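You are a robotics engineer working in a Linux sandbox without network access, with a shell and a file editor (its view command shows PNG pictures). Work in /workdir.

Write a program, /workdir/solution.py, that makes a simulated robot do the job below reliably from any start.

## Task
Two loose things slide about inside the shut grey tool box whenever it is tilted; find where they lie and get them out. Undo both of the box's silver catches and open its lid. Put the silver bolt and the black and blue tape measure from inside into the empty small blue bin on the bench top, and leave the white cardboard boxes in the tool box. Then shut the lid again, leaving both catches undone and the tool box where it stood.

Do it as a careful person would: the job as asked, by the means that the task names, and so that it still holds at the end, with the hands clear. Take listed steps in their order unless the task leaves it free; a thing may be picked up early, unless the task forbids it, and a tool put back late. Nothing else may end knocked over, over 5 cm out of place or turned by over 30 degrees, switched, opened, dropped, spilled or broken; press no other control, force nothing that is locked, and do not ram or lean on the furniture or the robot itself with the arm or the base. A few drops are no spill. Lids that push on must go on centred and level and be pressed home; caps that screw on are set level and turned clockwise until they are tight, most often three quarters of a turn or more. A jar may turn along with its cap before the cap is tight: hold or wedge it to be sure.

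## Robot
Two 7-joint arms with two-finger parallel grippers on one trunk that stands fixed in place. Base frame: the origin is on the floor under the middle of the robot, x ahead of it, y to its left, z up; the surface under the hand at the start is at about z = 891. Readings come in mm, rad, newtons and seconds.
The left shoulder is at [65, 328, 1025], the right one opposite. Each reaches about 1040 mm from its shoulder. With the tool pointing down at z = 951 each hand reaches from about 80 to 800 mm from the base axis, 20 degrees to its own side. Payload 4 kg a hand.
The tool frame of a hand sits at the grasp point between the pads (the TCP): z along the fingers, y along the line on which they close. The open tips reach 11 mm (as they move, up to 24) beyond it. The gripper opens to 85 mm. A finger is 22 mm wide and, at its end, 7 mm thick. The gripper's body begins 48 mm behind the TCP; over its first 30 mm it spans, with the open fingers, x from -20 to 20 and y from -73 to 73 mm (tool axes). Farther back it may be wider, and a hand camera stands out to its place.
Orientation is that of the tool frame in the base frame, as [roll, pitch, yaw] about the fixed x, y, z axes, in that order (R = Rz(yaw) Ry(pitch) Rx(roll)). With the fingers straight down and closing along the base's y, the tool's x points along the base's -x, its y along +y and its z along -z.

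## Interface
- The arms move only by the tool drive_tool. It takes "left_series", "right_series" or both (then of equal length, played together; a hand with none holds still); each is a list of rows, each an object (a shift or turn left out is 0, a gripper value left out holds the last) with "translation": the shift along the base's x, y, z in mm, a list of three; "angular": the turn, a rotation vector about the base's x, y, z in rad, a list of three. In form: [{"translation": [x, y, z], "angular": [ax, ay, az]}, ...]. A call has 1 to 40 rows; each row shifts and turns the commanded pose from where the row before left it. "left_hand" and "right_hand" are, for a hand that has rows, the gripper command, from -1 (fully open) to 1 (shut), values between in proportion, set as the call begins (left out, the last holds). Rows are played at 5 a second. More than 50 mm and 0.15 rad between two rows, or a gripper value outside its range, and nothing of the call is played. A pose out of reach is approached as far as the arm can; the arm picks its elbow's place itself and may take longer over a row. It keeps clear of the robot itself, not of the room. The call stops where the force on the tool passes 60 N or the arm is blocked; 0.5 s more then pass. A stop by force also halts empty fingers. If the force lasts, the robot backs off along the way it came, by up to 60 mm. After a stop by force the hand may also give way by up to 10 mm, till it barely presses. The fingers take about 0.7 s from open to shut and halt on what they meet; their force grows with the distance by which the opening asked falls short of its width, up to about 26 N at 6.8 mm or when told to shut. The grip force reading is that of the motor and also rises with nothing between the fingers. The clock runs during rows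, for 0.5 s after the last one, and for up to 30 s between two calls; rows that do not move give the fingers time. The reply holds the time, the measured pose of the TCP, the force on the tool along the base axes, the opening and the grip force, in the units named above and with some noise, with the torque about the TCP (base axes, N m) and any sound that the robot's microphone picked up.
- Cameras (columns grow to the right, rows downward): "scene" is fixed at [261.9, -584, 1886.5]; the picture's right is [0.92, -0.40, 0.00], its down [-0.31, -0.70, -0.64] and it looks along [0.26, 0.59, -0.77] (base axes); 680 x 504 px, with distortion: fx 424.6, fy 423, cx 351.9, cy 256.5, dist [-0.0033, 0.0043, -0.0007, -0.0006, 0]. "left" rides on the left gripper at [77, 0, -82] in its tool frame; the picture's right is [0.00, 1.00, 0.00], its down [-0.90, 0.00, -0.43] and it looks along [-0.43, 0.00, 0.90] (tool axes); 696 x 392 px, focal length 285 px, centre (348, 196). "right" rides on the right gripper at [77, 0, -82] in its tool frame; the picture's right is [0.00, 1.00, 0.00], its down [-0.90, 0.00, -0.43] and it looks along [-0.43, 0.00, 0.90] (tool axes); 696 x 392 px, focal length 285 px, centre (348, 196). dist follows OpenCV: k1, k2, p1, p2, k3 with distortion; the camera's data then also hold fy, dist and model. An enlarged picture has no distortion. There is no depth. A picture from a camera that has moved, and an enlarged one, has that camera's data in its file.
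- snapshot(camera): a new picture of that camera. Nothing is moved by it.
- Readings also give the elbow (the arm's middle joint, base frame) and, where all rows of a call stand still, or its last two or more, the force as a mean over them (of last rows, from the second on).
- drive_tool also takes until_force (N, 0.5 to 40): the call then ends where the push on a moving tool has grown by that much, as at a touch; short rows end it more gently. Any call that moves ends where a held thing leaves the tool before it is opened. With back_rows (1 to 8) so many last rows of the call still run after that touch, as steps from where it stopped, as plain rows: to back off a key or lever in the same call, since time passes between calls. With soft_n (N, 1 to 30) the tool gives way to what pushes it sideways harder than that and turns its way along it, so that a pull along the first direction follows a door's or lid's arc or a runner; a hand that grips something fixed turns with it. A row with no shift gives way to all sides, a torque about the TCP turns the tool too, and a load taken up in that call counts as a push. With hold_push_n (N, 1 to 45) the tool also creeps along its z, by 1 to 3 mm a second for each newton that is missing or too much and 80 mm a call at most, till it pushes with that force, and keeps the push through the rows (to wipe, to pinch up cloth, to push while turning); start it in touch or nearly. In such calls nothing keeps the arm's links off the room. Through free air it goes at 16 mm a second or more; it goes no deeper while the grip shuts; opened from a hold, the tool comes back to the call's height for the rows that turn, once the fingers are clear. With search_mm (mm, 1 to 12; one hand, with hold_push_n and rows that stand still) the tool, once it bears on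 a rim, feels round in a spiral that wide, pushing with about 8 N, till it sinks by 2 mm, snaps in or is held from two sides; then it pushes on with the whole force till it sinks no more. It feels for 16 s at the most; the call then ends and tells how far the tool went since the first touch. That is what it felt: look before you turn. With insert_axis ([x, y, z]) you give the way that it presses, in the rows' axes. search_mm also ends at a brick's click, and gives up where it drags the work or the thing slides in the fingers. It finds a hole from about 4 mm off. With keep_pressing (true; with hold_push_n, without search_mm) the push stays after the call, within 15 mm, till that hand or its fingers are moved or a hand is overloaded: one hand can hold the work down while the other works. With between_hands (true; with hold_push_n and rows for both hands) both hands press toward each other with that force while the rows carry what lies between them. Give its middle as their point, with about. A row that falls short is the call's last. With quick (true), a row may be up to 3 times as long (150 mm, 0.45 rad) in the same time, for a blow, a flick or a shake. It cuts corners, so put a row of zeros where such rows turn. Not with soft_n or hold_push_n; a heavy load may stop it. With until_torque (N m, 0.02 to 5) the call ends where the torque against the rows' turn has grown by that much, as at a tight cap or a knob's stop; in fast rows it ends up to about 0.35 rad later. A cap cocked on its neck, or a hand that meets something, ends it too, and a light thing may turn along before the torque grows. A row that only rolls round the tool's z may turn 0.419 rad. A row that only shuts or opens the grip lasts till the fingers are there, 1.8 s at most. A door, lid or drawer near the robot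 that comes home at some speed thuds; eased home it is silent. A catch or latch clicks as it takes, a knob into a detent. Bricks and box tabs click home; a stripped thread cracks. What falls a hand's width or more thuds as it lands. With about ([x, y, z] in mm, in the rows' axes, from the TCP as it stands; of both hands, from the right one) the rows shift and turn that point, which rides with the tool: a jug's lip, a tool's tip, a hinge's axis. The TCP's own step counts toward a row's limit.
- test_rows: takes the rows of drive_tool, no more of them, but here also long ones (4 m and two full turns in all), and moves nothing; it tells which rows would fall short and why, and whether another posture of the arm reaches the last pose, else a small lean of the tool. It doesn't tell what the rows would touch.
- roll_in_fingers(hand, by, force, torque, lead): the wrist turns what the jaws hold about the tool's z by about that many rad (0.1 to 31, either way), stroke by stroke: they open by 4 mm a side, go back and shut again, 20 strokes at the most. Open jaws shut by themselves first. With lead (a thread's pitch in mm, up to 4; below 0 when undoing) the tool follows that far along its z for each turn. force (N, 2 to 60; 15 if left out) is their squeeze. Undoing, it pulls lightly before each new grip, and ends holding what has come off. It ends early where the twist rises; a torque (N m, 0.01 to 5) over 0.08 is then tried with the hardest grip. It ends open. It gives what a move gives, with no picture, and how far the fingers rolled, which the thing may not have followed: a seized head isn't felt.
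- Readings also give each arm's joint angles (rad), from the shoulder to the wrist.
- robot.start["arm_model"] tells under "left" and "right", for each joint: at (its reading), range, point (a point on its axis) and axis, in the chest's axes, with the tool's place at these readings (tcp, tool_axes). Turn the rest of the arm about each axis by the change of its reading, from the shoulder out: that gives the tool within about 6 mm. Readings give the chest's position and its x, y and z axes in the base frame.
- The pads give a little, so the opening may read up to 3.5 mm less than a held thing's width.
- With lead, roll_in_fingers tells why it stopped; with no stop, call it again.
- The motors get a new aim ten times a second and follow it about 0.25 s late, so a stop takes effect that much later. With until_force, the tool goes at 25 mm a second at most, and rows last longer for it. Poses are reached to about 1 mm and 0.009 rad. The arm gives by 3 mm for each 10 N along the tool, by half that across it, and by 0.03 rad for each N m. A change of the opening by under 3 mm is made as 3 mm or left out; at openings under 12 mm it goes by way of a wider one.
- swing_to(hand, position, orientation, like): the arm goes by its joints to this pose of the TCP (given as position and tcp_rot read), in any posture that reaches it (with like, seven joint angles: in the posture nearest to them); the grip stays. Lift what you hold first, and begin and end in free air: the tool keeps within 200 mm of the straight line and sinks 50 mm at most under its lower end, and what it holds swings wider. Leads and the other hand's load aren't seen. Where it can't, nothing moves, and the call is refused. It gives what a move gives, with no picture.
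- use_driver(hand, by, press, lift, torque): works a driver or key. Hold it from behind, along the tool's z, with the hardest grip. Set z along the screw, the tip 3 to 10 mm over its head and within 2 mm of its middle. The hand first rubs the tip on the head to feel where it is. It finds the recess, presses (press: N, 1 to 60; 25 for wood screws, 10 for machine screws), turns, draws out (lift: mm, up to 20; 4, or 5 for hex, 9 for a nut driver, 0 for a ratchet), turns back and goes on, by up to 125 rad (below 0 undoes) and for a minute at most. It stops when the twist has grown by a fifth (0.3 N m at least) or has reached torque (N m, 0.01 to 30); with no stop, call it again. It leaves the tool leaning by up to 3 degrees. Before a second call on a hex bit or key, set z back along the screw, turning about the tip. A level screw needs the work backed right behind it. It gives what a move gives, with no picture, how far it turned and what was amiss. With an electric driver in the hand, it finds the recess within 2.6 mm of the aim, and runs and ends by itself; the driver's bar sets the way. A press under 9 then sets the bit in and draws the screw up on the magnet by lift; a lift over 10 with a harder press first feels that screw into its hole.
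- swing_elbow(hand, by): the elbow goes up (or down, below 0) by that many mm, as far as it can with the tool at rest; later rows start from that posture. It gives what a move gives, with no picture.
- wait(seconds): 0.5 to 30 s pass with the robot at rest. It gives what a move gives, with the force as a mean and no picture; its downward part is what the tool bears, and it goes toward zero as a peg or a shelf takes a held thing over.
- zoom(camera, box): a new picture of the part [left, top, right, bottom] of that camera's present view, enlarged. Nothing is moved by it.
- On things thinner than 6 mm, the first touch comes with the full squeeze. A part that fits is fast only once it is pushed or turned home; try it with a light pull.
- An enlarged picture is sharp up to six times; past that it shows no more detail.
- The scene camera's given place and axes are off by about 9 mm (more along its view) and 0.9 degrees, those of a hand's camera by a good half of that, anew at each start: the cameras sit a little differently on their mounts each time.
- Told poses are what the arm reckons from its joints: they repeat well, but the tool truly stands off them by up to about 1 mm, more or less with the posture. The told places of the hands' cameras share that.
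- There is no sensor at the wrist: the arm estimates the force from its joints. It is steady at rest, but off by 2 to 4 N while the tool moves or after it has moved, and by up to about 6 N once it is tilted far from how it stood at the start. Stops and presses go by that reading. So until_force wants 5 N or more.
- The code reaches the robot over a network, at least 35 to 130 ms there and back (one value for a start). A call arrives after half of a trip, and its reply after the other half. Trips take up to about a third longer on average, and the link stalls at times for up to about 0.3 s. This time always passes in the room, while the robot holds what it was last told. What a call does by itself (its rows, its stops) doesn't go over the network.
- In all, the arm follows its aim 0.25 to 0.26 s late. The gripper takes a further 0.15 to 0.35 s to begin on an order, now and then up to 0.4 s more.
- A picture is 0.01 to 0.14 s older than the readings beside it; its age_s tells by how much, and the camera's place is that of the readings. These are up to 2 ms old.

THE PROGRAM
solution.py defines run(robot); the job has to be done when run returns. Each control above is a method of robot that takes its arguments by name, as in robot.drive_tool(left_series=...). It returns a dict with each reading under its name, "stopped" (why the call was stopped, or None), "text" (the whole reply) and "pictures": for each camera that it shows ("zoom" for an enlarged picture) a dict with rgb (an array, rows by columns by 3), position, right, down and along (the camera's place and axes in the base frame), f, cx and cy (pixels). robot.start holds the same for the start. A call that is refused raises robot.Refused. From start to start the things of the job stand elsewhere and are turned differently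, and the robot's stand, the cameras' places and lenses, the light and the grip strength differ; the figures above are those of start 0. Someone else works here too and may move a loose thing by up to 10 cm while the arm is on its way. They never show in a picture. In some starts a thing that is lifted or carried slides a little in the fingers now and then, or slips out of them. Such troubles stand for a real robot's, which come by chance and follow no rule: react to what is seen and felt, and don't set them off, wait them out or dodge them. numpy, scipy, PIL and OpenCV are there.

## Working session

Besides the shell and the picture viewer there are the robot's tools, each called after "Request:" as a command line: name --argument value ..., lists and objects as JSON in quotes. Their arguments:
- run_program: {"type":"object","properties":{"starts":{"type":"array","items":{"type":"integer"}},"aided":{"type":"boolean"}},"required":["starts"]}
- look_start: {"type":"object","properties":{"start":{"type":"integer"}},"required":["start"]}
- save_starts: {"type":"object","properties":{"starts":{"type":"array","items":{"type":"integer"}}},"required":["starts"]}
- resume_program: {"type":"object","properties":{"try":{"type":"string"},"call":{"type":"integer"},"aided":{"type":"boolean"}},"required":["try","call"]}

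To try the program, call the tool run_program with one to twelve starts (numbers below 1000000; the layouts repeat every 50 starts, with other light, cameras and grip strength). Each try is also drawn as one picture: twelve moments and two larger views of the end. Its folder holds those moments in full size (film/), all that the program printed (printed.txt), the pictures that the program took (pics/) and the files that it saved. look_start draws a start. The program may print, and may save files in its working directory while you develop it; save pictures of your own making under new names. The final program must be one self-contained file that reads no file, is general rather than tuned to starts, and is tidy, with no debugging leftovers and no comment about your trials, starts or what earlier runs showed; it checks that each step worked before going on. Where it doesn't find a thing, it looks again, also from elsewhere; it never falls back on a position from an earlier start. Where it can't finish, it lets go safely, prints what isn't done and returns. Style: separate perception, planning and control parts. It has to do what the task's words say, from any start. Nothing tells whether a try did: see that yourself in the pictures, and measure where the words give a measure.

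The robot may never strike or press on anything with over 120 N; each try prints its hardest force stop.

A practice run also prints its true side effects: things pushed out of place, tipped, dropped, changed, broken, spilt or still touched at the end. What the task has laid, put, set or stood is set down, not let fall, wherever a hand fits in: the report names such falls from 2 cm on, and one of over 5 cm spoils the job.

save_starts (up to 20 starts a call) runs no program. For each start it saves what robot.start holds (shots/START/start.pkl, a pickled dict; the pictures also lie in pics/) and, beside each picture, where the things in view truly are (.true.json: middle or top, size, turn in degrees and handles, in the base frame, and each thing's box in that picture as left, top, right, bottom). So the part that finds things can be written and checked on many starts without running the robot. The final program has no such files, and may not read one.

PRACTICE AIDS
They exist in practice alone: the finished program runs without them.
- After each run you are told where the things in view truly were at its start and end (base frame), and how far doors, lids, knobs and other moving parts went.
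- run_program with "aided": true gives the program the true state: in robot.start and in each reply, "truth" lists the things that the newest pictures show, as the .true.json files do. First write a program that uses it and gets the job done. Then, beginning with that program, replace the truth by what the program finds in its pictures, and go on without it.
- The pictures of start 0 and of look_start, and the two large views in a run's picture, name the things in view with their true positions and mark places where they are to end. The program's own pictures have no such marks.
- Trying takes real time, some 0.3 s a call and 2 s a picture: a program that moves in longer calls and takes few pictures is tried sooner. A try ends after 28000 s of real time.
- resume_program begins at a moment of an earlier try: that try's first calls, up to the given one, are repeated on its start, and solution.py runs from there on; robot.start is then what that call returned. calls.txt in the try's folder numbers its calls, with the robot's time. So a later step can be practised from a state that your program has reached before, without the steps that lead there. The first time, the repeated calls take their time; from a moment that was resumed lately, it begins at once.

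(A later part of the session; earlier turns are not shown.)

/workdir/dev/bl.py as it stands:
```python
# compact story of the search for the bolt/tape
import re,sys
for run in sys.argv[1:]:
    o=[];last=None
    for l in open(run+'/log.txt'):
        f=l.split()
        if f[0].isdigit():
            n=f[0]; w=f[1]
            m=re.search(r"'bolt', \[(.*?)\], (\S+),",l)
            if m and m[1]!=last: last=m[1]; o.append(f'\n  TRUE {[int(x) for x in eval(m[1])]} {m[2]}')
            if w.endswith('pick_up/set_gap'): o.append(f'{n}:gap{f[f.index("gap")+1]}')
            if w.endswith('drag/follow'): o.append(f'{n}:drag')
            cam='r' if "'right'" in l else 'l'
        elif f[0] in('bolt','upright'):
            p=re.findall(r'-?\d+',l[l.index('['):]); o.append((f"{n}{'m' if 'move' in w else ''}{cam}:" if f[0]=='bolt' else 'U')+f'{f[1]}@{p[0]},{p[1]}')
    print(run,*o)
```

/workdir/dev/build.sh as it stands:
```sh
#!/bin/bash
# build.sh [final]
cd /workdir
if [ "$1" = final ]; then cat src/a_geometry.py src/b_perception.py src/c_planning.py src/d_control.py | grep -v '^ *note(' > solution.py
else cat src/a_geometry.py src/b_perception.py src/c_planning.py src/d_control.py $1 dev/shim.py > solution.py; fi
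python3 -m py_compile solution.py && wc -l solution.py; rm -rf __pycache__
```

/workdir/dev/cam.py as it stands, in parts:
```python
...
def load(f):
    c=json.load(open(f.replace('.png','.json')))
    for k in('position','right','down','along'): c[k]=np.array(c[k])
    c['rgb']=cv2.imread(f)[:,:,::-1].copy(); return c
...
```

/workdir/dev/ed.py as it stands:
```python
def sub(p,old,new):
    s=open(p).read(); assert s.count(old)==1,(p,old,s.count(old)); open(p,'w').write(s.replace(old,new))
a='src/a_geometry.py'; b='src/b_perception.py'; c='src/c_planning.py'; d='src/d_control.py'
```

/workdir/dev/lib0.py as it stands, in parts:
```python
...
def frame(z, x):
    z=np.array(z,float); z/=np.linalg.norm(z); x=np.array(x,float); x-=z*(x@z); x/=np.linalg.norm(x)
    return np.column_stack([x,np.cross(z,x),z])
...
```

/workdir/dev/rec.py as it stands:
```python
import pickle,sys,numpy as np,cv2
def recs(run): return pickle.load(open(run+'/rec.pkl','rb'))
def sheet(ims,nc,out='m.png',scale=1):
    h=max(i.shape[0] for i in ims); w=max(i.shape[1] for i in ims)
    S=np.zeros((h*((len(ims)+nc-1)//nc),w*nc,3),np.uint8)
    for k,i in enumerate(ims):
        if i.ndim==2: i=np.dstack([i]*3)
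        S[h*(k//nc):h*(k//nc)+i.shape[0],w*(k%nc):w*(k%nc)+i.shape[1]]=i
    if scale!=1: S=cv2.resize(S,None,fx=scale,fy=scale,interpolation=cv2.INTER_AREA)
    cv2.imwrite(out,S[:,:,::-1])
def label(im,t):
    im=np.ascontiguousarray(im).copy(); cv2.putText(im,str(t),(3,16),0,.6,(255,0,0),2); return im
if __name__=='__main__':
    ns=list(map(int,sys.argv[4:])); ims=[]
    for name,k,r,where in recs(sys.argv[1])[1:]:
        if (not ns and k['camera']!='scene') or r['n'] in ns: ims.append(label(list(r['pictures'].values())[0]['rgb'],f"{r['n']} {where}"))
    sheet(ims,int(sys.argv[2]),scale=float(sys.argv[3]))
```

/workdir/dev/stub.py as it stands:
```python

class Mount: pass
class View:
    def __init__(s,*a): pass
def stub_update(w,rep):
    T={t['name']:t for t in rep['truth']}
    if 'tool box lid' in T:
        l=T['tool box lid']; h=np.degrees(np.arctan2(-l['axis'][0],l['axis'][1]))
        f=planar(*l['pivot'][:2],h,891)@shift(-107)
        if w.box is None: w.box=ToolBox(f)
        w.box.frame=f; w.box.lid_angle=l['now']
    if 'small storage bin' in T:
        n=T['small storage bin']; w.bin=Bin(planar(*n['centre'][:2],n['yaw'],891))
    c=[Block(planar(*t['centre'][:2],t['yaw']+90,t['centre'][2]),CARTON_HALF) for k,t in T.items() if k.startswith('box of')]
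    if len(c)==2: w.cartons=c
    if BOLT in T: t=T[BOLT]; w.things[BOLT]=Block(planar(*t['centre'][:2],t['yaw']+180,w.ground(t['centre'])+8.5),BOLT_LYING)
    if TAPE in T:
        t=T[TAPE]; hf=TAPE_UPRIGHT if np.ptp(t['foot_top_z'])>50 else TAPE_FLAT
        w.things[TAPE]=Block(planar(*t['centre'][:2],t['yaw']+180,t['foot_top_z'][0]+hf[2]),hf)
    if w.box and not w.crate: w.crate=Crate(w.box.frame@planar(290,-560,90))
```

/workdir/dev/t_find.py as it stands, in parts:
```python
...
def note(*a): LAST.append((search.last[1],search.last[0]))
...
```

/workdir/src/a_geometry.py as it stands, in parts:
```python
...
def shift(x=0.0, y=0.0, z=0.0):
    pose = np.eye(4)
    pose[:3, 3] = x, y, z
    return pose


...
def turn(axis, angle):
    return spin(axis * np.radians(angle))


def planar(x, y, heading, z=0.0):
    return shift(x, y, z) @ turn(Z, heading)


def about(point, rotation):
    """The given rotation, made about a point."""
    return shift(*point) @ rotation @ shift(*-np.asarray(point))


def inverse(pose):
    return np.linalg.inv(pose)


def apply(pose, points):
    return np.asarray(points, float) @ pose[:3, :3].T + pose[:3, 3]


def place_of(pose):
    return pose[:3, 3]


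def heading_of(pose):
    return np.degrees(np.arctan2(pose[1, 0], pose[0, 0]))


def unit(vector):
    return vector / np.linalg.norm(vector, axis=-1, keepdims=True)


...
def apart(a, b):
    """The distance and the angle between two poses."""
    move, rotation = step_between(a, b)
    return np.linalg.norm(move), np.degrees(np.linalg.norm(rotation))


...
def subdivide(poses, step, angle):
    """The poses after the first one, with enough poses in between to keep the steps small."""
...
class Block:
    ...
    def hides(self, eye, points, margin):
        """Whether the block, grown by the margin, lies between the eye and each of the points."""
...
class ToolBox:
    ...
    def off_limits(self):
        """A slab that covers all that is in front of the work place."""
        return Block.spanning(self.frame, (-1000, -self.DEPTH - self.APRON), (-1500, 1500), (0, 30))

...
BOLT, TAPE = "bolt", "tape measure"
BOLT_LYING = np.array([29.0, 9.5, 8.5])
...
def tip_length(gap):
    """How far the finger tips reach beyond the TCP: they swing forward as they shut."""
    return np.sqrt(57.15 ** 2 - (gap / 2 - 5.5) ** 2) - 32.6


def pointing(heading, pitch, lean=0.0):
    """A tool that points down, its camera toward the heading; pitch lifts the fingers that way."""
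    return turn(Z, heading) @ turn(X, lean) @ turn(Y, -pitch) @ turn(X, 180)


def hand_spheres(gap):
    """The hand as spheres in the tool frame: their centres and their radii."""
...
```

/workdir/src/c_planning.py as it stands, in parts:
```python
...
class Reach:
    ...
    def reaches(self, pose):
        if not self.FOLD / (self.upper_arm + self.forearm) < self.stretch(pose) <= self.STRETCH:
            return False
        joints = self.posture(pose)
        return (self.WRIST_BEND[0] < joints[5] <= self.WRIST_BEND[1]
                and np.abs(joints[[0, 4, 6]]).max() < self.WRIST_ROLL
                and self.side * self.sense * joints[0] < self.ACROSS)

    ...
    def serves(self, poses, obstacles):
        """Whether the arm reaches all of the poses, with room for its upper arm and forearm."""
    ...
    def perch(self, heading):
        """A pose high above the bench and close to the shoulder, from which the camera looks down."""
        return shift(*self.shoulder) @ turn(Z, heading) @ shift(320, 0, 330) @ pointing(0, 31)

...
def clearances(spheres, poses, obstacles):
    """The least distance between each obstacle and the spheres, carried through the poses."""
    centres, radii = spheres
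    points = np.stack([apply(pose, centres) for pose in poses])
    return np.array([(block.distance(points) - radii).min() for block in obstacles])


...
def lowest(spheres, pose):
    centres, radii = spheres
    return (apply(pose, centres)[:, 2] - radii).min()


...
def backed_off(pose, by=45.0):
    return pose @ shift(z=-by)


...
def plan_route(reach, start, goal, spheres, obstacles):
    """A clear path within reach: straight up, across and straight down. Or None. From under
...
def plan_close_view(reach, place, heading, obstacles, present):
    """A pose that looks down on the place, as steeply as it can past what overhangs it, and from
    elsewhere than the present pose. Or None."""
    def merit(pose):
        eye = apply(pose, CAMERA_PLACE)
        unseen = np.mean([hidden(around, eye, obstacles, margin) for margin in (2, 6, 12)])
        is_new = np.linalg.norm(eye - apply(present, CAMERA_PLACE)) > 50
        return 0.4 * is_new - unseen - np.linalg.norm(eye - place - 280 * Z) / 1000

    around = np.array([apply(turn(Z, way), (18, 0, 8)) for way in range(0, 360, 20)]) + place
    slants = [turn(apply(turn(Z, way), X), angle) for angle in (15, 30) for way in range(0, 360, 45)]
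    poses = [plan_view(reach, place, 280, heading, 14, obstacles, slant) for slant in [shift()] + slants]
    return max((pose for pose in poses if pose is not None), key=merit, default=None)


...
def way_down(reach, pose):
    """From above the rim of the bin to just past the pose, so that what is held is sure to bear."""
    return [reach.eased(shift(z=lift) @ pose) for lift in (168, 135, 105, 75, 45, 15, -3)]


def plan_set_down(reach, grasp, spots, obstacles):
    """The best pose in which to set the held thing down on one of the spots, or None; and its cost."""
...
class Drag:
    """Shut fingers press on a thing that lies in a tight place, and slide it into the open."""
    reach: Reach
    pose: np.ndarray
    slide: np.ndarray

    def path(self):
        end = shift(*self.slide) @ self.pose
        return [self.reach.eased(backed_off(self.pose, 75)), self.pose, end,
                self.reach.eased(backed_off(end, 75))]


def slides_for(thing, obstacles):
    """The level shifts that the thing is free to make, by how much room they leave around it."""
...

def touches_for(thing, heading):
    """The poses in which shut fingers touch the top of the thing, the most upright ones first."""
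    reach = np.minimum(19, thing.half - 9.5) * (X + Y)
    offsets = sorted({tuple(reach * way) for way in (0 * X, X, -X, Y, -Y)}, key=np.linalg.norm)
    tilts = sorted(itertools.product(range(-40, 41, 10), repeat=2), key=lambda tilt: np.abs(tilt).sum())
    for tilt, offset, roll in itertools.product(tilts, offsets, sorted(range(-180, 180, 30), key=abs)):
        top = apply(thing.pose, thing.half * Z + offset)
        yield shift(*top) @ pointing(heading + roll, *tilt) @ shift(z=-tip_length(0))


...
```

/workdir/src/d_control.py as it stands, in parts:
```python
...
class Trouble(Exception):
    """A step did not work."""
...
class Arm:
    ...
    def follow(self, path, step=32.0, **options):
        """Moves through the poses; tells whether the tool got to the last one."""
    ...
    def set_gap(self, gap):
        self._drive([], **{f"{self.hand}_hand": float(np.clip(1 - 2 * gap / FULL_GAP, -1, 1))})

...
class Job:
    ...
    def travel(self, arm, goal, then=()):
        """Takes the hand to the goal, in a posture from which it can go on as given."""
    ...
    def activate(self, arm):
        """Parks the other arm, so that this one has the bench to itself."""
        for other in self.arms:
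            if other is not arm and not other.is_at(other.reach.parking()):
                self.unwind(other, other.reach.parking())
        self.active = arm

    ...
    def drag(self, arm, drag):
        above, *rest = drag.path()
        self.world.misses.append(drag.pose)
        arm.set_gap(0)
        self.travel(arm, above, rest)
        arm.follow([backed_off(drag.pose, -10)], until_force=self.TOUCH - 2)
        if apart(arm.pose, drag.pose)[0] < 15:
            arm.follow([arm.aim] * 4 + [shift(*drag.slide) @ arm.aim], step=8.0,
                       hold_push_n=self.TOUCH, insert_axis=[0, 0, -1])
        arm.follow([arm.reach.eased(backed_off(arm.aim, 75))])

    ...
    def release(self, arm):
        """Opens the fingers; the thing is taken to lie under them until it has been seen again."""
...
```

```bash
cd /workdir && python3 dev/bl.py $(grep -l "drag/follow" runs/0[23]*/log.txt | xargs -n1 dirname) 2>/dev/null | grep -B1 -A1 "drag" | cut -c1-130 | head -70; cat dev/t_plan.py; cat dev/mk_put.py
```

```text
  TRUE [547, 55, 904] -94.0 83l:0.93@548,56 86ml:1.15@548,54 89l:0.99@547,57 92ml:1.11@547,53 95l:0.98@548,57 99:gap64.1 105:gap32
  TRUE [552, 54, 904] -93.0 158l:0.93@552,55 162ml:1.15@552,52 168:drag 169:drag 170:drag 
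  TRUE [551, 178, 904] -94.0 173l:1.04@552,183 179mr:1.47@554,179 180:gap54.4 185mr:1.14@554,179 187:gap9.7 
--
  TRUE [600, 200, 904] -90.0 61l:0.79@601,203 64ml:1.22@601,204 65:gap42.5 69ml:0.89@601,223 71:gap9.7 
  TRUE [533, 94, 902] -37.0 81l:1.0@534,95 84ml:0.99@534,96 89:drag 90:drag 91:drag 
  TRUE [533, 119, 904] -19.0 94l:1.06@533,119 97ml:1.09@532,121 98:gap54.0 102ml:0.26@511,121 105ml:1.03@533,120 110:gap9.7 
--
  TRUE [419, -186, 1069] 78.0 
  TRUE [420, -187, 901] 79.0 165l:1.47@419,-185 173:gap64.4 179:gap31.9 198:drag 199:drag 200:drag 209:gap85.1 215:gap69.9 
  TRUE [420, -188, 901] 79.0
--
  TRUE [420, -183, 1069] 88.0 
  TRUE [420, -184, 901] 88.0 129l:1.45@422,-183 137:gap64.4 143:gap31.9 172:drag 173:drag 174:drag 194:drag 195:drag 196:drag 215:
runs/029_start650 
--
  TRUE [480, -384, 1067] -89.0 
  TRUE [474, -379, 904] -91.0 123r:1.21@476,-379 137:gap64.4 143:gap31.9 165:gap85.1 171:gap71.7 193:drag 194:drag 195:drag 211:ga
runs/029_start653 
--
  TRUE [315, -401, 1067] -121.0 
  TRUE [315, -403, 900] -121.0 147r:0.98@313,-402 151r:1.38@315,-399 162:gap63.9 168:gap31.9 184:drag 185:drag 186:drag 194:gap85.
runs/031_start679 
--
  TRUE [531, -142, 900] -46.0 91r:1.05@528,-141 95mr:1.26@530,-143 96:gap42.4 101mr:1.07@529,-140 103:gap9.7 
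  TRUE [650, -283, 900] -82.0 114r:0.28@643,-259 118r:0.29@346,-200 122r:0.2@549,-199 125r:1.1@650,-286 128r:1.04@651,-283 132mr:1
  TRUE [651, -284, 900] -85.0 146r:1.04@652,-286 150mr:1.0@651,-286 157r:0.96@650,-286 161mr:1.08@650,-286 175:gap64.0 181:gap31.9
--
  TRUE [600, 200, 904] -90.0 63l:0.86@601,203 67ml:1.21@600,203 68:gap42.1 72ml:1.09@601,202 74:gap9.7 
  TRUE [452, -204, 900] -32.0 96l:1.32@453,-204 100l:1.18@451,-204 104ml:1.12@455,-205 109:drag 110:drag 111:drag 
  TRUE [450, -207, 900] -31.0 118l:1.23@454,-206 122ml:1.22@452,-206 127:drag 128:drag 129:drag 
  TRUE [452, -205, 899] -22.0 136l:1.23@456,-206 140ml:1.19@454,-206 145:drag 146:drag 147:drag 
  TRUE [451, -209, 899] -25.0 154l:1.2@454,-211 161mr:1.08@451,-210 166:drag 167:drag 168:drag 
  TRUE [447, -215, 899] -19.0 176r:0.96@448,-214 180mr:0.37@384,-329 187r:0.47@349,-329 191r:0.64@384,-335 195r:0.66@445,-213 199m
exec(open('dev/pl.py').read())
import json
def layout(n):
    st=pickle.load(open(f'shots/{n}/start.pkl','rb')); w=World()
    for f in glob.glob(f'shots/{n}/pics/*.true.json'):
        T=json.load(open(f)); T=T if isinstance(T,list) else T['things']
        stub_update(w,{'truth':T})
    w.crate=Crate(w.box.frame@planar(272,-570,92)); w.box.lid_angle=105
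    f=w.box.frame
    w.cartons=[Block(f@planar(4,-136,0,30),CARTON_HALF),Block(f@planar(0,136,0,30),CARTON_HALF)]
    w.things={BOLT:Block(f@planar(0,-50,-90,12.5),BOLT_LYING),TAPE:Block(f@planar(0,42,90,37.5),TAPE_UPRIGHT)}
    return w,[Reach(st,h) for h in('left','right')]
def desc(w,R,t):
    if t is None: return 'NONE'
    tilt=np.degrees(np.arccos(-t.pose[2,2]))
    if isinstance(t,Drag): return f"{'LR'[R.index(t.reach)]} drag t{tilt:.0f} {(t.slide@w.box.frame[:3,:3])[:2].round()}"
    g=t.grasp
    o=f"{'LR'[R.index(t.reach)]} c{g.cost:.0f} t{tilt:.0f}"
    if w.box.holds(place_of(w.things[g.name].pose)):
        ob=w.obstacles(but=g.name); l=plan_lift(t.reach,g,ob); p=plan_way_out(t.reach,w.box,l,laden(g.width,g),ob)
        goal,_=plan_set_down(t.reach,g,spots_in(w.bin) if t.to_bin else spots_between(w),ob)
        o+=' NOWAY' if p is None else '' if plan_route(t.reach,p[-1],way_down(t.reach,goal)[0],laden(g.width,g),ob) else ' STUCK'
    return o+('' if t.to_bin else ' bench')
def chain(w,R,name,act=0):
    out=[]
    for k in range(5):
        rs=[R[act],R[1-act]]; t=plan_transfer(rs,w,name) or plan_drag(rs,w,name); out.append(desc(w,R,t))
        if t is None: return out,False,act
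        act=R.index(t.reach)
        if isinstance(t,Drag): w.things[name].pose=shift(*t.slide)@w.things[name].pose; continue
        goal,_=plan_set_down(t.reach,t.grasp,spots_in(w.bin) if t.to_bin else spots_between(w),w.obstacles(but=name)); h=goal@t.grasp.load.pose
        w.things[name]=Block(planar(*place_of(h)[:2],heading_of(h),w.ground(place_of(h))+t.grasp.load.half[2]),t.grasp.load.half)
        if t.to_bin: return out,True,act
    return out,False,act
def one(n):
    w,R=layout(n); t=time.time(); a,ok,act=chain(w,R,BOLT); b,ok2,_=chain(w,R,TAPE,act)
    return f"{n} {'' if ok and ok2 else 'FAIL'} {' > '.join(a)} | {' > '.join(b)} {time.time()-t:.0f}s"
if __name__=='__main__':
    from multiprocessing import Pool
    cv2.setNumThreads(1)
    with Pool(2) as p:
        for o in p.imap(one,range(50)): print(o,end=' ## ')
# mk_put.py layout:name:x:y:z:turn[:lean] ...  -> dev/x_put.py
exec(open('dev/t_plan.py').read().split("def desc")[0])
T={}
for a in sys.argv[1:]:
    f=a.split(':'); w,_=layout(int(f[0])%50); T.setdefault(tuple(np.r_[w.bin.frame[:2,3],w.box.frame[:2,3]].round().tolist()),{})[{'b':BOLT,'t':TAPE}[f[1]]]=[float(x) for x in f[2:]]+[0]*(7-len(f))
open('dev/x_put.py','w').write(f'''

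# ---------------- development only: drops a thing at a chosen place ----------------
_T={T!r}
_plain_set_down = Job.set_down
def _put(self, arm, to_bin):
    w=self.world; key=min(_T,key=lambda k:np.linalg.norm(k-np.r_[w.bin.frame[:2,3],w.box.frame[:2,3]]))
    c=_T[key].pop(arm.grasp.name,None)
    if c is None: return _plain_set_down(self, arm, to_bin)
    held=arm.aim@arm.grasp.load.pose
    h=heading_of(inverse(w.box.frame)@held)+c[3]
    goal=w.box.frame@planar(c[0],c[1],h,c[2])@turn(X,c[4])@inverse(arm.grasp.load.pose)
    goal=arm.reach.eased(goal)
    up=arm.reach.eased(shift(z=max(0,1085-goal[2,3]))@goal)
    arm.follow([up]); arm.follow([goal],until_force=8)
    note('INJECT',arm.grasp.name,c)
    arm.set_gap(min(85,arm.grasp.width+(8 if arm.grasp.name==BOLT else 40))); g=arm.grasp; arm.grasp=None
    arm.follow([up]); arm.set_gap(0); arm.grasp=g
    raise Trouble('injected drop of the '+g.name)
Job.set_down=_put
''')
```

```bash
cd /workdir && cp -r src old/src_032 && python3 - <<'E'
exec(open('dev/ed.py').read())
sub(c,'''    """Shut fingers press on a thing that lies in a tight place, and slide it into the open."""
    reach: Reach
    pose: np.ndarray
    slide: np.ndarray
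''','''    """Shut fingers slide a thing from a tight place into the open. They press on its top, or else
    push it from behind."""
    reach: Reach
    pose: np.ndarray
    slide: np.ndarray
    presses: bool
''')
s=open(c).read(); i=s.index('def touches_for'); 
s=s[:i]+'''def touches_at(points, heading):
    """The poses in which the shut finger tips come down to the points, the most upright first."""
    hand = hand_spheres(0)
    tilts = sorted(itertools.product(range(-40, 41, 10), repeat=2), key=lambda tilt: np.abs(tilt).sum())
    for tilt, point, roll in itertools.product(tilts, points, sorted(range(-180, 180, 30), key=abs)):
        pose = pointing(heading + roll, *tilt) @ shift(z=-tip_length(0))
        yield shift(*point - lowest(hand, pose) * Z) @ pose


def plan_drag(reaches, world, name):
    """A drag of the thing by one of the arms, rather by the first. Or None. The bolt is pushed
    if it can be, since it rolls out from under fingers that press on it at a slant."""
    def is_possible(drag):
        if not drag.reach.reaches(drag.pose) or clearances(hand, [drag.pose], obstacles).min() < 2:
            return False
        path = drag.path()
        return (drag.reach.serves(path, obstacles)
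                and clearances(hand, path[:1] + subdivide(path, 15, 5), obstacles).min() > 2
                and all(plan_route(drag.reach, drag.reach.perch(0), end, hand, obstacles)
                        for end in (path[0], path[-1])))

    def outsets(points, presses):
        poses = filter(world.is_untried, touches_at(apply(thing.pose, points), heading_of(thing.pose)))
        drags = (Drag(reach, pose, 0 * X, presses) for pose in poses for reach in reaches)
        return list(itertools.islice(filter(is_possible, drags), 12))

    def candidates():
        slides = slides_for(thing, obstacles + [world.box.off_limits()])
        length, _, height = thing.half
        if thing.half is BOLT_LYING:
            behind = {way: outsets([(-way * (length + 17), y, 2 - height) for y in (0, 6, -6)], False)
                      for way in (1, -1)}
            yield from (replace(drag, slide=slide) for slide in slides for way in behind
                        if way * unit(slide) @ thing.pose[:3, 0] > 0.88 for drag in behind[way])
        spread = np.minimum(19, thing.half - 9.5) * (X + Y)
        offsets = sorted({tuple(spread * way) for way in (0 * X, X, -X, Y, -Y)}, key=np.linalg.norm)
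        on_top = outsets(offsets + height * Z, True)
        yield from (replace(drag, slide=slide) for slide in slides[:40] for drag in on_top)

    thing, obstacles, hand = world.things[name], world.obstacles(but=name), hand_spheres(0)
    return next(filter(is_possible, candidates()), None)
'''
open(c,'w').write(s)
sub(d,'''        arm.follow([backed_off(drag.pose, -10)], until_force=self.TOUCH - 2)
        if apart(arm.pose, drag.pose)[0] < 15:
            arm.follow([arm.aim] * 4 + [shift(*drag.slide) @ arm.aim], step=8.0,
                       hold_push_n=self.TOUCH, insert_axis=[0, 0, -1])
''','''        arm.follow([backed_off(drag.pose, -10 * drag.presses)], until_force=self.TOUCH - 2)
        end = shift(*drag.slide) @ arm.aim
        if apart(arm.pose, drag.pose)[0] > 15:
            print("The hand met something on its way down.")
        elif drag.presses:
            arm.follow([arm.aim] * 4 + [end], step=8.0, hold_push_n=self.TOUCH, insert_axis=[0, 0, -1])
        else:
            arm.follow([end], until_force=self.TOUCH)
''')
sub(c,'''    around = np.array([apply(turn(Z, way), (18, 0, 8)) for way in range(0, 360, 20)]) + place
''','''    around = np.array([apply(turn(Z, way), (18, 0, 8)) for way in range(0, 360, 20)]) + place
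''')
E
cat dev/pl.py | head -20; sed -i "s/drag t{tilt:.0f}/drag{'P' if t.presses else 'S'} t{tilt:.0f}/" dev/t_plan.py
export OMP_NUM_THREADS=1 OPENBLAS_NUM_THREADS=1; time python3 dev/t_land.py 160
```

```text
import sys,pickle,glob,time; sys.path.insert(0,'dev')
from rec import *
import os
for f in ['a_geometry']+[os.path.basename(x)[:-3] for x in sorted(glob.glob('src/b*.py'))]+['c_planning']: exec(compile(open(f'src/{f}.py').read(),f'src/{f}.py','exec'))
_s=open('dev/stub.py').read(); exec(_s[_s.index('def stub_update'):])
np.set_printoptions(precision=2,suppress=True,linewidth=200)
def toolpose(r,h):
    p=shift(*r[h+'_position']); p[:3,:3]=Rotation.from_euler('xyz',r[h+'_tcp_rot']).as_matrix(); return p
note=lambda *a:None
def views_of(run,ncal=3):
    import copy
    R=recs(run); st=R[0][2]; cams={}; out=[]; w=World()
    for c in('left','right'):
        cams[c]=Camera(st['pictures'][c],toolpose(st,c)); rs=[r for n,k,r,_ in R[1:] if k['camera']==c and r[c+'_finger_gap']>84][:ncal] or [st]
        if not calibrate(cams[c],[r['pictures'][c] for r in rs],rs[-1][c+'_finger_gap']): print('cal?',run,c)
    for name,k,r,where in R:
        if 'truth' in r: stub_update(w,r)
        if name=='start' or k['camera']=='scene': continue
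        c=k['camera']
        v=View(r['pictures'][c],cams[c],hand_hulls(r[c+'_finger_gap'])); v.n=r['n']; v.cam=c; v.where=where; v.w=copy.deepcopy(w); v.r=r; out.append(v)
Counter({'ok': 130, 'drag': 18, 'floor': 8, 'FAIL': 4})
42 4 FAIL -80,-289,169 bin96,120 NONE
64 25 FAIL -63,-210,3 bin106,234 NONE
106 27 FAIL -114,-57,88 bin71,477 NONE
151 36 FAIL -185,-234,170 bin-12,141 R dragS t41 [50.  0.]
0 42 drag -114,-135,92 bin37,352 L dragS t40 [-65. 113.]
1 23 drag -113,-150,88 bin82,379 L dragS t54 [-17. -47.]
14 7 drag -225,-306,2 bin-37,136 L dragS t31 [78. 45.]
15 46 drag -114,-138,87 bin61,260 L dragS t54 [ 0. 50.]
18 44 drag -114,-50,91 bin83,371 R dragS t44 [-31.  85.]
26 43 drag -115,-87,92 bin89,440 R dragP t41 [-32.  38.]
45 46 drag -161,-261,170 bin14,137 R dragS t41 [49.  9.]
54 15 drag -6,-209,177 bin195,309 L dragS t31 [-85. -31.]
56 18 drag -113,-56,90 bin70,367 R dragS t48 [-17.  47.]
71 47 drag -114,-84,88 bin51,286 R dragS t40 [-31. -85.]
74 9 drag -192,-278,172 bin-11,140 R dragS t41 [-78.  45.]
91 36 drag -139,-207,160 bin33,168 R dragP t44 [-38.  32.]
104 35 drag -117,-85,96 bin57,406 R dragP t40 [-32.  38.]
112 9 drag -114,51,89 bin66,470 R dragS t44 [-31. -85.]
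126 15 drag -114,-83,93 bin87,435 R dragP t40 [-69.  58.]
136 49 drag -114,37,91 bin85,576 L dragS t40 [-31. -85.]
140 31 drag -190,-374,178 bin9,137 R dragS t40 [122.  44.]
152 34 drag -115,-143,94 bin84,391 L dragS t40 [-65. 113.]
real	6m20.539s
user	12m29.135s
sys	0m0.391s
```

```bash
cd /workdir && python3 - <<'E'
exec(open('dev/ed.py').read())
sub(c,'''    around = np.array([apply(turn(Z, way), (18, 0, 8)) for way in range(0, 360, 20)]) + place
''','''    ring = np.array([apply(turn(Z, way), (18, 0, 8)) for way in range(0, 360, 20)]) + place
    beyond_a_wall = np.any([block.hides(place + 8 * Z, ring, 0) for block in obstacles], axis=0)
    around = np.r_[[place + 8 * Z], ring[~beyond_a_wall]]
''')
E
cat > dev/x_push.py <<'E'


# ---------------- development only: lays the bolt down and pushes it against a wall ----------------
_plain_set_down = Job.set_down
_state = {}
def _put(self, arm, to_bin):
    if _state or arm.grasp.name != BOLT: return _plain_set_down(self, arm, to_bin)
    _state[0] = 1; w = self.world
    rng = np.random.default_rng(int(np.sum(self.robot.start['pictures']['left']['rgb'])))
    Fs = [w.box.frame @ shift(-105, y, 0) for y in (-50, 20, -150, -80)]
    Fs += [w.bin.frame @ turn(Z, -90 if w.bin.frame[1, 1] > 0 else 90) @ shift(-128, y) for y in (-20, 20)]
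    Fs += [w.box.frame @ turn(Z, 90) @ shift(-200, y) for y in (40, -10)]
    g = arm.grasp; ob = w.obstacles(but=BOLT); hand = hand_spheres(0); plan = None
    for i in rng.permutation(len(Fs)):
        F = Fs[i]
        goal, _ = plan_set_down(arm.reach, g, [(F @ planar(-x, 0, h), x / 10 + 3 * rng.uniform()) for x in (60, 80, 100, 120) for h in (90, -90)], ob)
        if goal is None: continue
        x = apply(inverse(F), place_of(goal @ g.load.pose))[0]
        for pitch, yaw, roll, pusher in itertools.product((30, 40, 50), (0, 30, -30, 60, -60), (0, 180, 90, -90), self.arms):
            def Q(x, z):
                p = about((0, 0, 0), turn(apply(turn(Z, yaw), Y), -pitch)) @ pointing(roll, 0) @ shift(z=-tip_length(0))
                return F @ shift(x, 0, z - lowest(hand, p)) @ p
            path = [Q(x - 30, 40), Q(x - 30, 2), Q(-14, 2), backed_off(Q(-14, 2), 80)]
            if pusher.reach.serves(path, ob) and clearances(hand, subdivide(path, 15, 5), ob).min() > 1 and all(plan_route(pusher.reach, pusher.reach.perch(0), e, hand, ob) for e in (path[0], path[-1])):
                plan = 1; break
        if plan: break
    if not plan: return _plain_set_down(self, arm, to_bin)
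    way = way_down(arm.reach, goal); self.travel(arm, way[0], way[1:]); arm.follow(way[1:], until_force=8); self.release(arm)
    arm.follow([way[0]]); self.activate(pusher); pusher.set_gap(0)
    self.travel(pusher, path[0], path[1:]); pusher.follow(path[1:2], until_force=8); pusher.follow(path[2:3], until_force=6)
    pusher.follow([backed_off(pusher.aim, 80)])
    note('INJECT', 'bolt', i, 0, place_of(F).round())
    raise Trouble('injected push of the bolt')
Job.set_down = _put
_steps = Job.steps
Job.steps = lambda self: [replace(s, can_wait=False) for s in _steps(self)[:5]]
E
dev/build.sh dev/x_push.py
```

```text
2021 solution.py
```

Request:
run_program --starts '[640,654,661,665,668,675,642,644,646,649]' --aided true

```text
start 640: the program ran to its end; ended at 1134 s after 439 calls; force stops 0; side effects: none; picture: runs/033_start640/film.png
truly, at the start (base frame, mm): left tool box catch middle [484.0, 260.0, 1009.0], turned to 0.0 degrees (shut 0.0, open 80.0); right tool box catch middle [484.0, 40.0, 1009.0], turned to 0.0 degrees (shut 0.0, open 80.0); tool box lid middle [598.0, 150.0, 1057.0], turned to -0.0 degrees (shut 0.0, open 105.0); small storage bin middle [431.0, -249.0, 966.0], turned -176.0 degrees; tool box middle [603.0, 150.0, 954.0], turned -90.0 degrees
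truly, at the end (base frame, mm): left tool box catch middle [469.0, 260.0, 979.0], turned to 80.0 degrees (shut 0.0, open 80.0); right tool box catch middle [469.0, 40.0, 979.0], turned to 80.0 degrees (shut 0.0, open 80.0); tool box lid middle [776.0, 150.0, 1110.0], turned to 105.0 degrees (shut 0.0, open 105.0); bolt middle [488.0, 18.0, 900.0], turned -80.0 degrees; small storage bin middle [431.0, -249.0, 966.0], turned -176.0 degrees; tape measure middle [599.0, 191.0, 928.0], turned -90.0 degrees
truly, parts that move: left tool box catch turns from 0 (shut) to 80 (open) degrees: 0 at the start, 0 to 80 on the way, 80 at the end; right tool box catch turns from 0 (shut) to 80 (open) degrees: 0 at the start, 0 to 80 on the way, 80 at the end; tool box lid turns from 0 (shut) to 105 (open) degrees: -0 at the start, -0 to 105 on the way, 105 at the end
While trying to put the bolt into the bin: injected push of the bolt.
While trying to put the bolt into the bin: the pictures do not show the bolt.
While trying to put the bolt into the bin: the pictures do not show the bolt.
Stopped: the pictures do not show the bolt. Not done: put the bolt into the bin.

start 654: the program ran to its end; ended at 372 s after 150 calls; force stops 0; side effects: none; picture: runs/033_start654/film.png
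truly, at the start (base frame, mm): left tool box catch middle [484.0, 310.0, 1009.0], turned to 0.0 degrees (shut 0.0, open 80.0); right tool box catch middle [484.0, 90.0, 1009.0], turned to 0.0 degrees (shut 0.0, open 80.0); tool box lid middle [598.0, 200.0, 1057.0], turned to -0.0 degrees (shut 0.0, open 105.0); small storage bin middle [423.0, -210.0, 966.0], turned -13.0 degrees; tool box middle [603.0, 200.0, 954.0], turned -90.0 degrees
truly, at the end (base frame, mm): left tool box catch middle [469.0, 310.0, 979.0], turned to 80.0 degrees (shut 0.0, open 80.0); right tool box catch middle [470.0, 90.0, 979.0], turned to 80.0 degrees (shut 0.0, open 80.0); tool box lid middle [776.0, 200.0, 1110.0], turned to 105.0 degrees (shut 0.0, open 105.0); bolt middle [436.0, -154.0, 903.0], turned 170.0 degrees; small storage bin middle [423.0, -210.0, 966.0], turned -13.0 degrees; tape measure middle [600.0, 242.0, 928.0], turned -90.0 degrees
truly, parts that move: left tool box catch turns from 0 (shut) to 80 (open) degrees: 0 at the start, 0 to 80 on the way, 80 at the end; right tool box catch turns from 0 (shut) to 80 (open) degrees: 0 at the start, 0 to 80 on the way, 80 at the end; tool box lid turns from 0 (shut) to 105 (open) degrees: -0 at the start, -0 to 105 on the way, 105 at the end
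While trying to put the bolt into the bin: injected push of the bolt.
All steps are done. The tool box stands 1 mm and 0 degrees from where it stood.

start 661: the program ran to its end; ended at 296 s after 133 calls; force stops 0; side effects: none; picture: runs/033_start661/film.png
truly, at the start (base frame, mm): left tool box catch middle [484.0, 360.0, 1009.0], turned to 0.0 degrees (shut 0.0, open 80.0); right tool box catch middle [484.0, 140.0, 1009.0], turned to 0.0 degrees (shut 0.0, open 80.0); tool box lid middle [598.0, 250.0, 1057.0], turned to -0.0 degrees (shut 0.0, open 105.0); small storage bin middle [406.0, -334.0, 966.0], turned -22.0 degrees
truly, at the end (base frame, mm): left tool box catch middle [481.0, 388.0, 979.0], turned to 80.0 degrees (shut 0.0, open 80.0); right tool box catch middle [474.0, 169.0, 979.0], turned to 80.0 degrees (shut 0.0, open 80.0); tool box lid middle [784.0, 269.0, 1110.0], turned to 105.0 degrees (shut 0.0, open 105.0); bolt middle [413.0, -386.0, 904.0], turned -52.0 degrees; small storage bin middle [406.0, -334.0, 966.0], turned -22.0 degrees; tape measure middle [609.0, 316.0, 928.0], turned -92.0 degrees
truly, parts that move: left tool box catch turns from 0 (shut) to 80 (open) degrees: 0 at the start, 0 to 80 on the way, 80 at the end; right tool box catch turns from 0 (shut) to 80 (open) degrees: 0 at the start, 0 to 80 on the way, 80 at the end; tool box lid turns from 0 (shut) to 105 (open) degrees: -0 at the start, -0 to 105 on the way, 105 at the end
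While trying to put the bolt into the bin: injected push of the bolt.
All steps are done. The tool box stands 1 mm and 0 degrees from where it stood.

start 665: the program ran to its end; ended at 353 s after 164 calls; force stops 0; side effects: none; picture: runs/033_start665/film.png
truly, at the start (base frame, mm): left tool box catch middle [534.0, 360.0, 1009.0], turned to 0.0 degrees (shut 0.0, open 80.0); right tool box catch middle [534.0, 140.0, 1009.0], turned to 0.0 degrees (shut 0.0, open 80.0); tool box lid middle [648.0, 250.0, 1057.0], turned to -0.0 degrees (shut 0.0, open 105.0); small storage bin middle [448.0, -269.0, 966.0], turned -16.0 degrees; tool box middle [653.0, 250.0, 954.0], turned -90.0 degrees
truly, at the end (base frame, mm): left tool box catch middle [519.0, 360.0, 979.0], turned to 80.0 degrees (shut 0.0, open 80.0); right tool box catch middle [519.0, 140.0, 979.0], turned to 80.0 degrees (shut 0.0, open 80.0); tool box lid middle [826.0, 250.0, 1110.0], turned to 105.0 degrees (shut 0.0, open 105.0); bolt middle [435.0, -318.0, 904.0], turned 72.0 degrees; small storage bin middle [448.0, -269.0, 966.0], turned -17.0 degrees; tape measure middle [649.0, 291.0, 928.0], turned -90.0 degrees
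truly, parts that move: left tool box catch turns from 0 (shut) to 80 (open) degrees: 0 at the start, 0 to 80 on the way, 80 at the end; right tool box catch turns from 0 (shut) to 80 (open) degrees: 0 at the start, 0 to 80 on the way, 80 at the end; tool box lid turns from 0 (shut) to 105 (open) degrees: -0 at the start, -0 to 105 on the way, 105 at the end
While trying to put the bolt into the bin: injected push of the bolt.
While trying to put the bolt into the bin: the bolt slipped out of the fingers.
All steps are done. The tool box stands 1 mm and 0 degrees from where it stood.

start 668: the program ran to its end; ended at 490 s after 158 calls; force stops 0; side effects: none; picture: runs/033_start668/film.png
truly, at the start (base frame, mm): left tool box catch middle [484.0, 310.0, 1009.0], turned to 0.0 degrees (shut 0.0, open 80.0); right tool box catch middle [484.0, 90.0, 1009.0], turned to 0.0 degrees (shut 0.0, open 80.0); tool box lid middle [598.0, 200.0, 1057.0], turned to -0.0 degrees (shut 0.0, open 105.0); small storage bin middle [416.0, -224.0, 966.0], turned 174.0 degrees; tool box middle [603.0, 200.0, 954.0], turned -90.0 degrees
truly, at the end (base frame, mm): left tool box catch middle [469.0, 310.0, 979.0], turned to 80.0 degrees (shut 0.0, open 80.0); right tool box catch middle [469.0, 90.0, 982.0], turned to 73.7 degrees (shut 0.0, open 80.0); tool box lid middle [775.0, 200.0, 1110.0], turned to 105.0 degrees (shut 0.0, open 105.0); bolt middle [418.0, -88.0, 900.0], turned 10.0 degrees; small storage bin middle [415.0, -235.0, 966.0], turned 176.0 degrees; tape measure middle [599.0, 242.0, 928.0], turned -90.0 degrees
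truly, parts that move: left tool box catch turns from 0 (shut) to 80 (open) degrees: 0 at the start, 0 to 80 on the way, 80 at the end; right tool box catch turns from 0 (shut) to 80 (open) degrees: 0 at the start, 0 to 80 on the way, 73.7 at the end; tool box lid turns from 0 (shut) to 105 (open) degrees: -0 at the start, -0 to 105 on the way, 105 at the end
While trying to put the bolt into the bin: injected push of the bolt.
While trying to put the bolt into the bin: no hand can get at the bolt.
While trying to put the bolt into the bin: no hand can get at the bolt.
Stopped: no hand can get at the bolt. Not done: put the bolt into the bin.

start 675: the program ran to its end; ended at 646 s after 216 calls; force stops 0; side effects: none; picture: runs/033_start675/film.png
truly, at the start (base frame, mm): left tool box catch middle [484.0, 310.0, 1009.0], turned to 0.0 degrees (shut 0.0, open 80.0); right tool box catch middle [484.0, 90.0, 1009.0], turned to 0.0 degrees (shut 0.0, open 80.0); tool box lid middle [598.0, 200.0, 1057.0], turned to -0.0 degrees (shut 0.0, open 105.0); small storage bin middle [430.0, -245.0, 966.0], turned -8.0 degrees; tool box middle [603.0, 200.0, 954.0], turned -90.0 degrees
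truly, at the end (base frame, mm): left tool box catch middle [469.0, 310.0, 979.0], turned to 80.0 degrees (shut 0.0, open 80.0); right tool box catch middle [469.0, 90.0, 979.0], turned to 80.0 degrees (shut 0.0, open 80.0); tool box lid middle [776.0, 200.0, 1110.0], turned to 105.0 degrees (shut 0.0, open 105.0); bolt middle [423.0, -291.0, 904.0], turned -120.0 degrees; small storage bin middle [430.0, -245.0, 966.0], turned -8.0 degrees; tape measure middle [600.0, 242.0, 928.0], turned -90.0 degrees
truly, parts that move: left tool box catch turns from 0 (shut) to 80 (open) degrees: 0 at the start, 0 to 80 on the way, 80 at the end; right tool box catch turns from 0 (shut) to 80 (open) degrees: 0 at the start, 0 to 80 on the way, 80 at the end; tool box lid turns from 0 (shut) to 105 (open) degrees: -0 at the start, -0 to 105 on the way, 105 at the end
While trying to put the bolt into the bin: injected push of the bolt.
All steps are done. The tool box stands 1 mm and 0 degrees from where it stood.

start 642: the program ran to its end; ended at 331 s after 149 calls; force stops 0; side effects: none; picture: runs/033_start642/film.png
truly, at the start (base frame, mm): left tool box catch middle [534.0, 260.0, 1009.0], turned to 0.0 degrees (shut 0.0, open 80.0); right tool box catch middle [534.0, 40.0, 1009.0], turned to 0.0 degrees (shut 0.0, open 80.0); tool box lid middle [648.0, 150.0, 1057.0], turned to -0.0 degrees (shut 0.0, open 105.0); small storage bin middle [498.0, -338.0, 966.0], turned -177.0 degrees; tool box middle [653.0, 150.0, 954.0], turned -90.0 degrees
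truly, at the end (base frame, mm): left tool box catch middle [519.0, 260.0, 979.0], turned to 79.8 degrees (shut 0.0, open 80.0); right tool box catch middle [519.0, 40.0, 979.0], turned to 80.0 degrees (shut 0.0, open 80.0); tool box lid middle [825.0, 150.0, 1110.0], turned to 105.0 degrees (shut 0.0, open 105.0); bolt middle [501.0, -266.0, 904.0], turned 74.0 degrees; small storage bin middle [498.0, -338.0, 966.0], turned -177.0 degrees; tape measure middle [649.0, 191.0, 928.0], turned -90.0 degrees
truly, parts that move: left tool box catch turns from 0 (shut) to 80 (open) degrees: 0 at the start, 0 to 79.8 on the way, 79.8 at the end; right tool box catch turns from 0 (shut) to 80 (open) degrees: 0 at the start, 0 to 80 on the way, 80 at the end; tool box lid turns from 0 (shut) to 105 (open) degrees: -0 at the start, -0 to 105 on the way, 105 at the end
While trying to put the bolt into the bin: injected push of the bolt.
All steps are done. The tool box stands 1 mm and 0 degrees from where it stood.

start 644: the program ran to its end; ended at 481 s after 175 calls; force stops 0; side effects: none; picture: runs/033_start644/film.png
truly, at the start (base frame, mm): left tool box catch middle [484.0, 310.0, 1009.0], turned to 0.0 degrees (shut 0.0, open 80.0); right tool box catch middle [484.0, 90.0, 1009.0], turned to 0.0 degrees (shut 0.0, open 80.0); tool box lid middle [598.0, 200.0, 1057.0], turned to -0.0 degrees (shut 0.0, open 105.0); small storage bin middle [402.0, -222.0, 966.0], turned -14.0 degrees; tool box middle [603.0, 200.0, 954.0], turned -90.0 degrees
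truly, at the end (base frame, mm): left tool box catch middle [469.0, 310.0, 979.0], turned to 80.0 degrees (shut 0.0, open 80.0); right tool box catch middle [469.0, 90.0, 979.0], turned to 80.0 degrees (shut 0.0, open 80.0); tool box lid middle [776.0, 200.0, 1110.0], turned to 105.0 degrees (shut 0.0, open 105.0); bolt middle [485.0, 169.0, 900.0], turned -74.0 degrees; small storage bin middle [402.0, -222.0, 966.0], turned -14.0 degrees; tape measure middle [599.0, 242.0, 928.0], turned -90.0 degrees; tool box middle [603.0, 200.0, 954.0], turned -90.0 degrees; box of short screws middle [605.0, 64.0, 921.0], turned -90.0 degrees; box of long screws middle [600.0, 336.0, 921.0], turned -90.0 degrees
truly, parts that move: left tool box catch turns from 0 (shut) to 80 (open) degrees: 0 at the start, 0 to 80 on the way, 80 at the end; right tool box catch turns from 0 (shut) to 80 (open) degrees: 0 at the start, 0 to 80 on the way, 80 at the end; tool box lid turns from 0 (shut) to 105 (open) degrees: -0 at the start, -0 to 105 on the way, 105 at the end
While trying to put the bolt into the bin: injected push of the bolt.
While trying to put the bolt into the bin: there is no clear way for the right hand.
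While trying to put the bolt into the bin: there is no clear way for the right hand.
While trying to put the bolt into the bin: there is no clear way for the right hand.
While trying to put the bolt into the bin: there is no clear way for the right hand.
While trying to put the bolt into the bin: there is no clear way for the right hand.
While trying to put the bolt into the bin: there is no clear way for the right hand.
While trying to put the bolt into the bin: there is no clear way for the right hand.
While trying to put the bolt into the bin: there is no clear way for the right hand.
While trying to put the bolt into the bin: there is no clear way for the right hand.
While trying to put the bolt into the bin: there is no clear way for the right hand.
Stopped: there is no clear way for the right hand. Not done: put the bolt into the bin.
Not done: draw the hand back (there is no clear way for the right hand).

start 646: the program ran to its end; ended at 1026 s after 319 calls; force stops 0; side effects: none; picture: runs/033_start646/film.png
truly, at the start (base frame, mm): left tool box catch middle [484.0, 260.0, 1009.0], turned to 0.0 degrees (shut 0.0, open 80.0); right tool box catch middle [484.0, 40.0, 1009.0], turned to 0.0 degrees (shut 0.0, open 80.0); tool box lid middle [598.0, 150.0, 1057.0], turned to -0.0 degrees (shut 0.0, open 105.0); small storage bin middle [424.0, -249.0, 966.0], turned 172.0 degrees; tool box middle [603.0, 150.0, 954.0], turned -90.0 degrees
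truly, at the end (base frame, mm): left tool box catch middle [469.0, 260.0, 979.0], turned to 79.9 degrees (shut 0.0, open 80.0); right tool box catch middle [469.0, 40.0, 979.0], turned to 80.0 degrees (shut 0.0, open 80.0); tool box lid middle [775.0, 150.0, 1110.0], turned to 105.0 degrees (shut 0.0, open 105.0); bolt middle [415.0, -282.0, 900.0], turned 103.0 degrees; small storage bin middle [424.0, -249.0, 966.0], turned 173.0 degrees; tape measure middle [599.0, 192.0, 928.0], turned -90.0 degrees
truly, parts that move: left tool box catch turns from 0 (shut) to 80 (open) degrees: 0 at the start, 0 to 79.9 on the way, 79.9 at the end; right tool box catch turns from 0 (shut) to 80 (open) degrees: 0 at the start, 0 to 80 on the way, 80 at the end; tool box lid turns from 0 (shut) to 105 (open) degrees: -0 at the start, -0 to 105 on the way, 105 at the end
While trying to put the bolt into the bin: injected push of the bolt.
While trying to put the bolt into the bin: the bolt is not where it was.
All steps are done. The tool box stands 1 mm and 0 degrees from where it stood.

start 649: the program ran to its end; ended at 581 s after 187 calls; force stops 0; side effects: none; picture: runs/033_start649/film.png
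truly, at the start (base frame, mm): left tool box catch middle [484.0, 360.0, 1009.0], turned to 0.0 degrees (shut 0.0, open 80.0); right tool box catch middle [484.0, 140.0, 1009.0], turned to 0.0 degrees (shut 0.0, open 80.0); tool box lid middle [598.0, 250.0, 1057.0], turned to -0.0 degrees (shut 0.0, open 105.0); small storage bin middle [400.0, -289.0, 966.0], turned -11.0 degrees
truly, at the end (base frame, mm): left tool box catch middle [469.0, 360.0, 979.0], turned to 80.0 degrees (shut 0.0, open 80.0); right tool box catch middle [469.0, 140.0, 979.0], turned to 80.0 degrees (shut 0.0, open 80.0); tool box lid middle [776.0, 250.0, 1110.0], turned to 105.0 degrees (shut 0.0, open 105.0); bolt middle [487.0, 142.0, 900.0], turned 74.0 degrees; small storage bin middle [400.0, -289.0, 966.0], turned -11.0 degrees; tape measure middle [599.0, 292.0, 928.0], turned -90.0 degrees
truly, parts that move: left tool box catch turns from 0 (shut) to 80 (open) degrees: 0 at the start, 0 to 80 on the way, 80 at the end; right tool box catch turns from 0 (shut) to 80 (open) degrees: 0 at the start, 0 to 80 on the way, 80 at the end; tool box lid turns from 0 (shut) to 105 (open) degrees: -0 at the start, -0 to 105 on the way, 105 at the end
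While trying to put the bolt into the bin: injected push of the bolt.
While trying to put the bolt into the bin: no hand can get at the bolt.
While trying to put the bolt into the bin: no hand can get at the bolt.
Stopped: no hand can get at the bolt. Not done: put the bolt into the bin.
```

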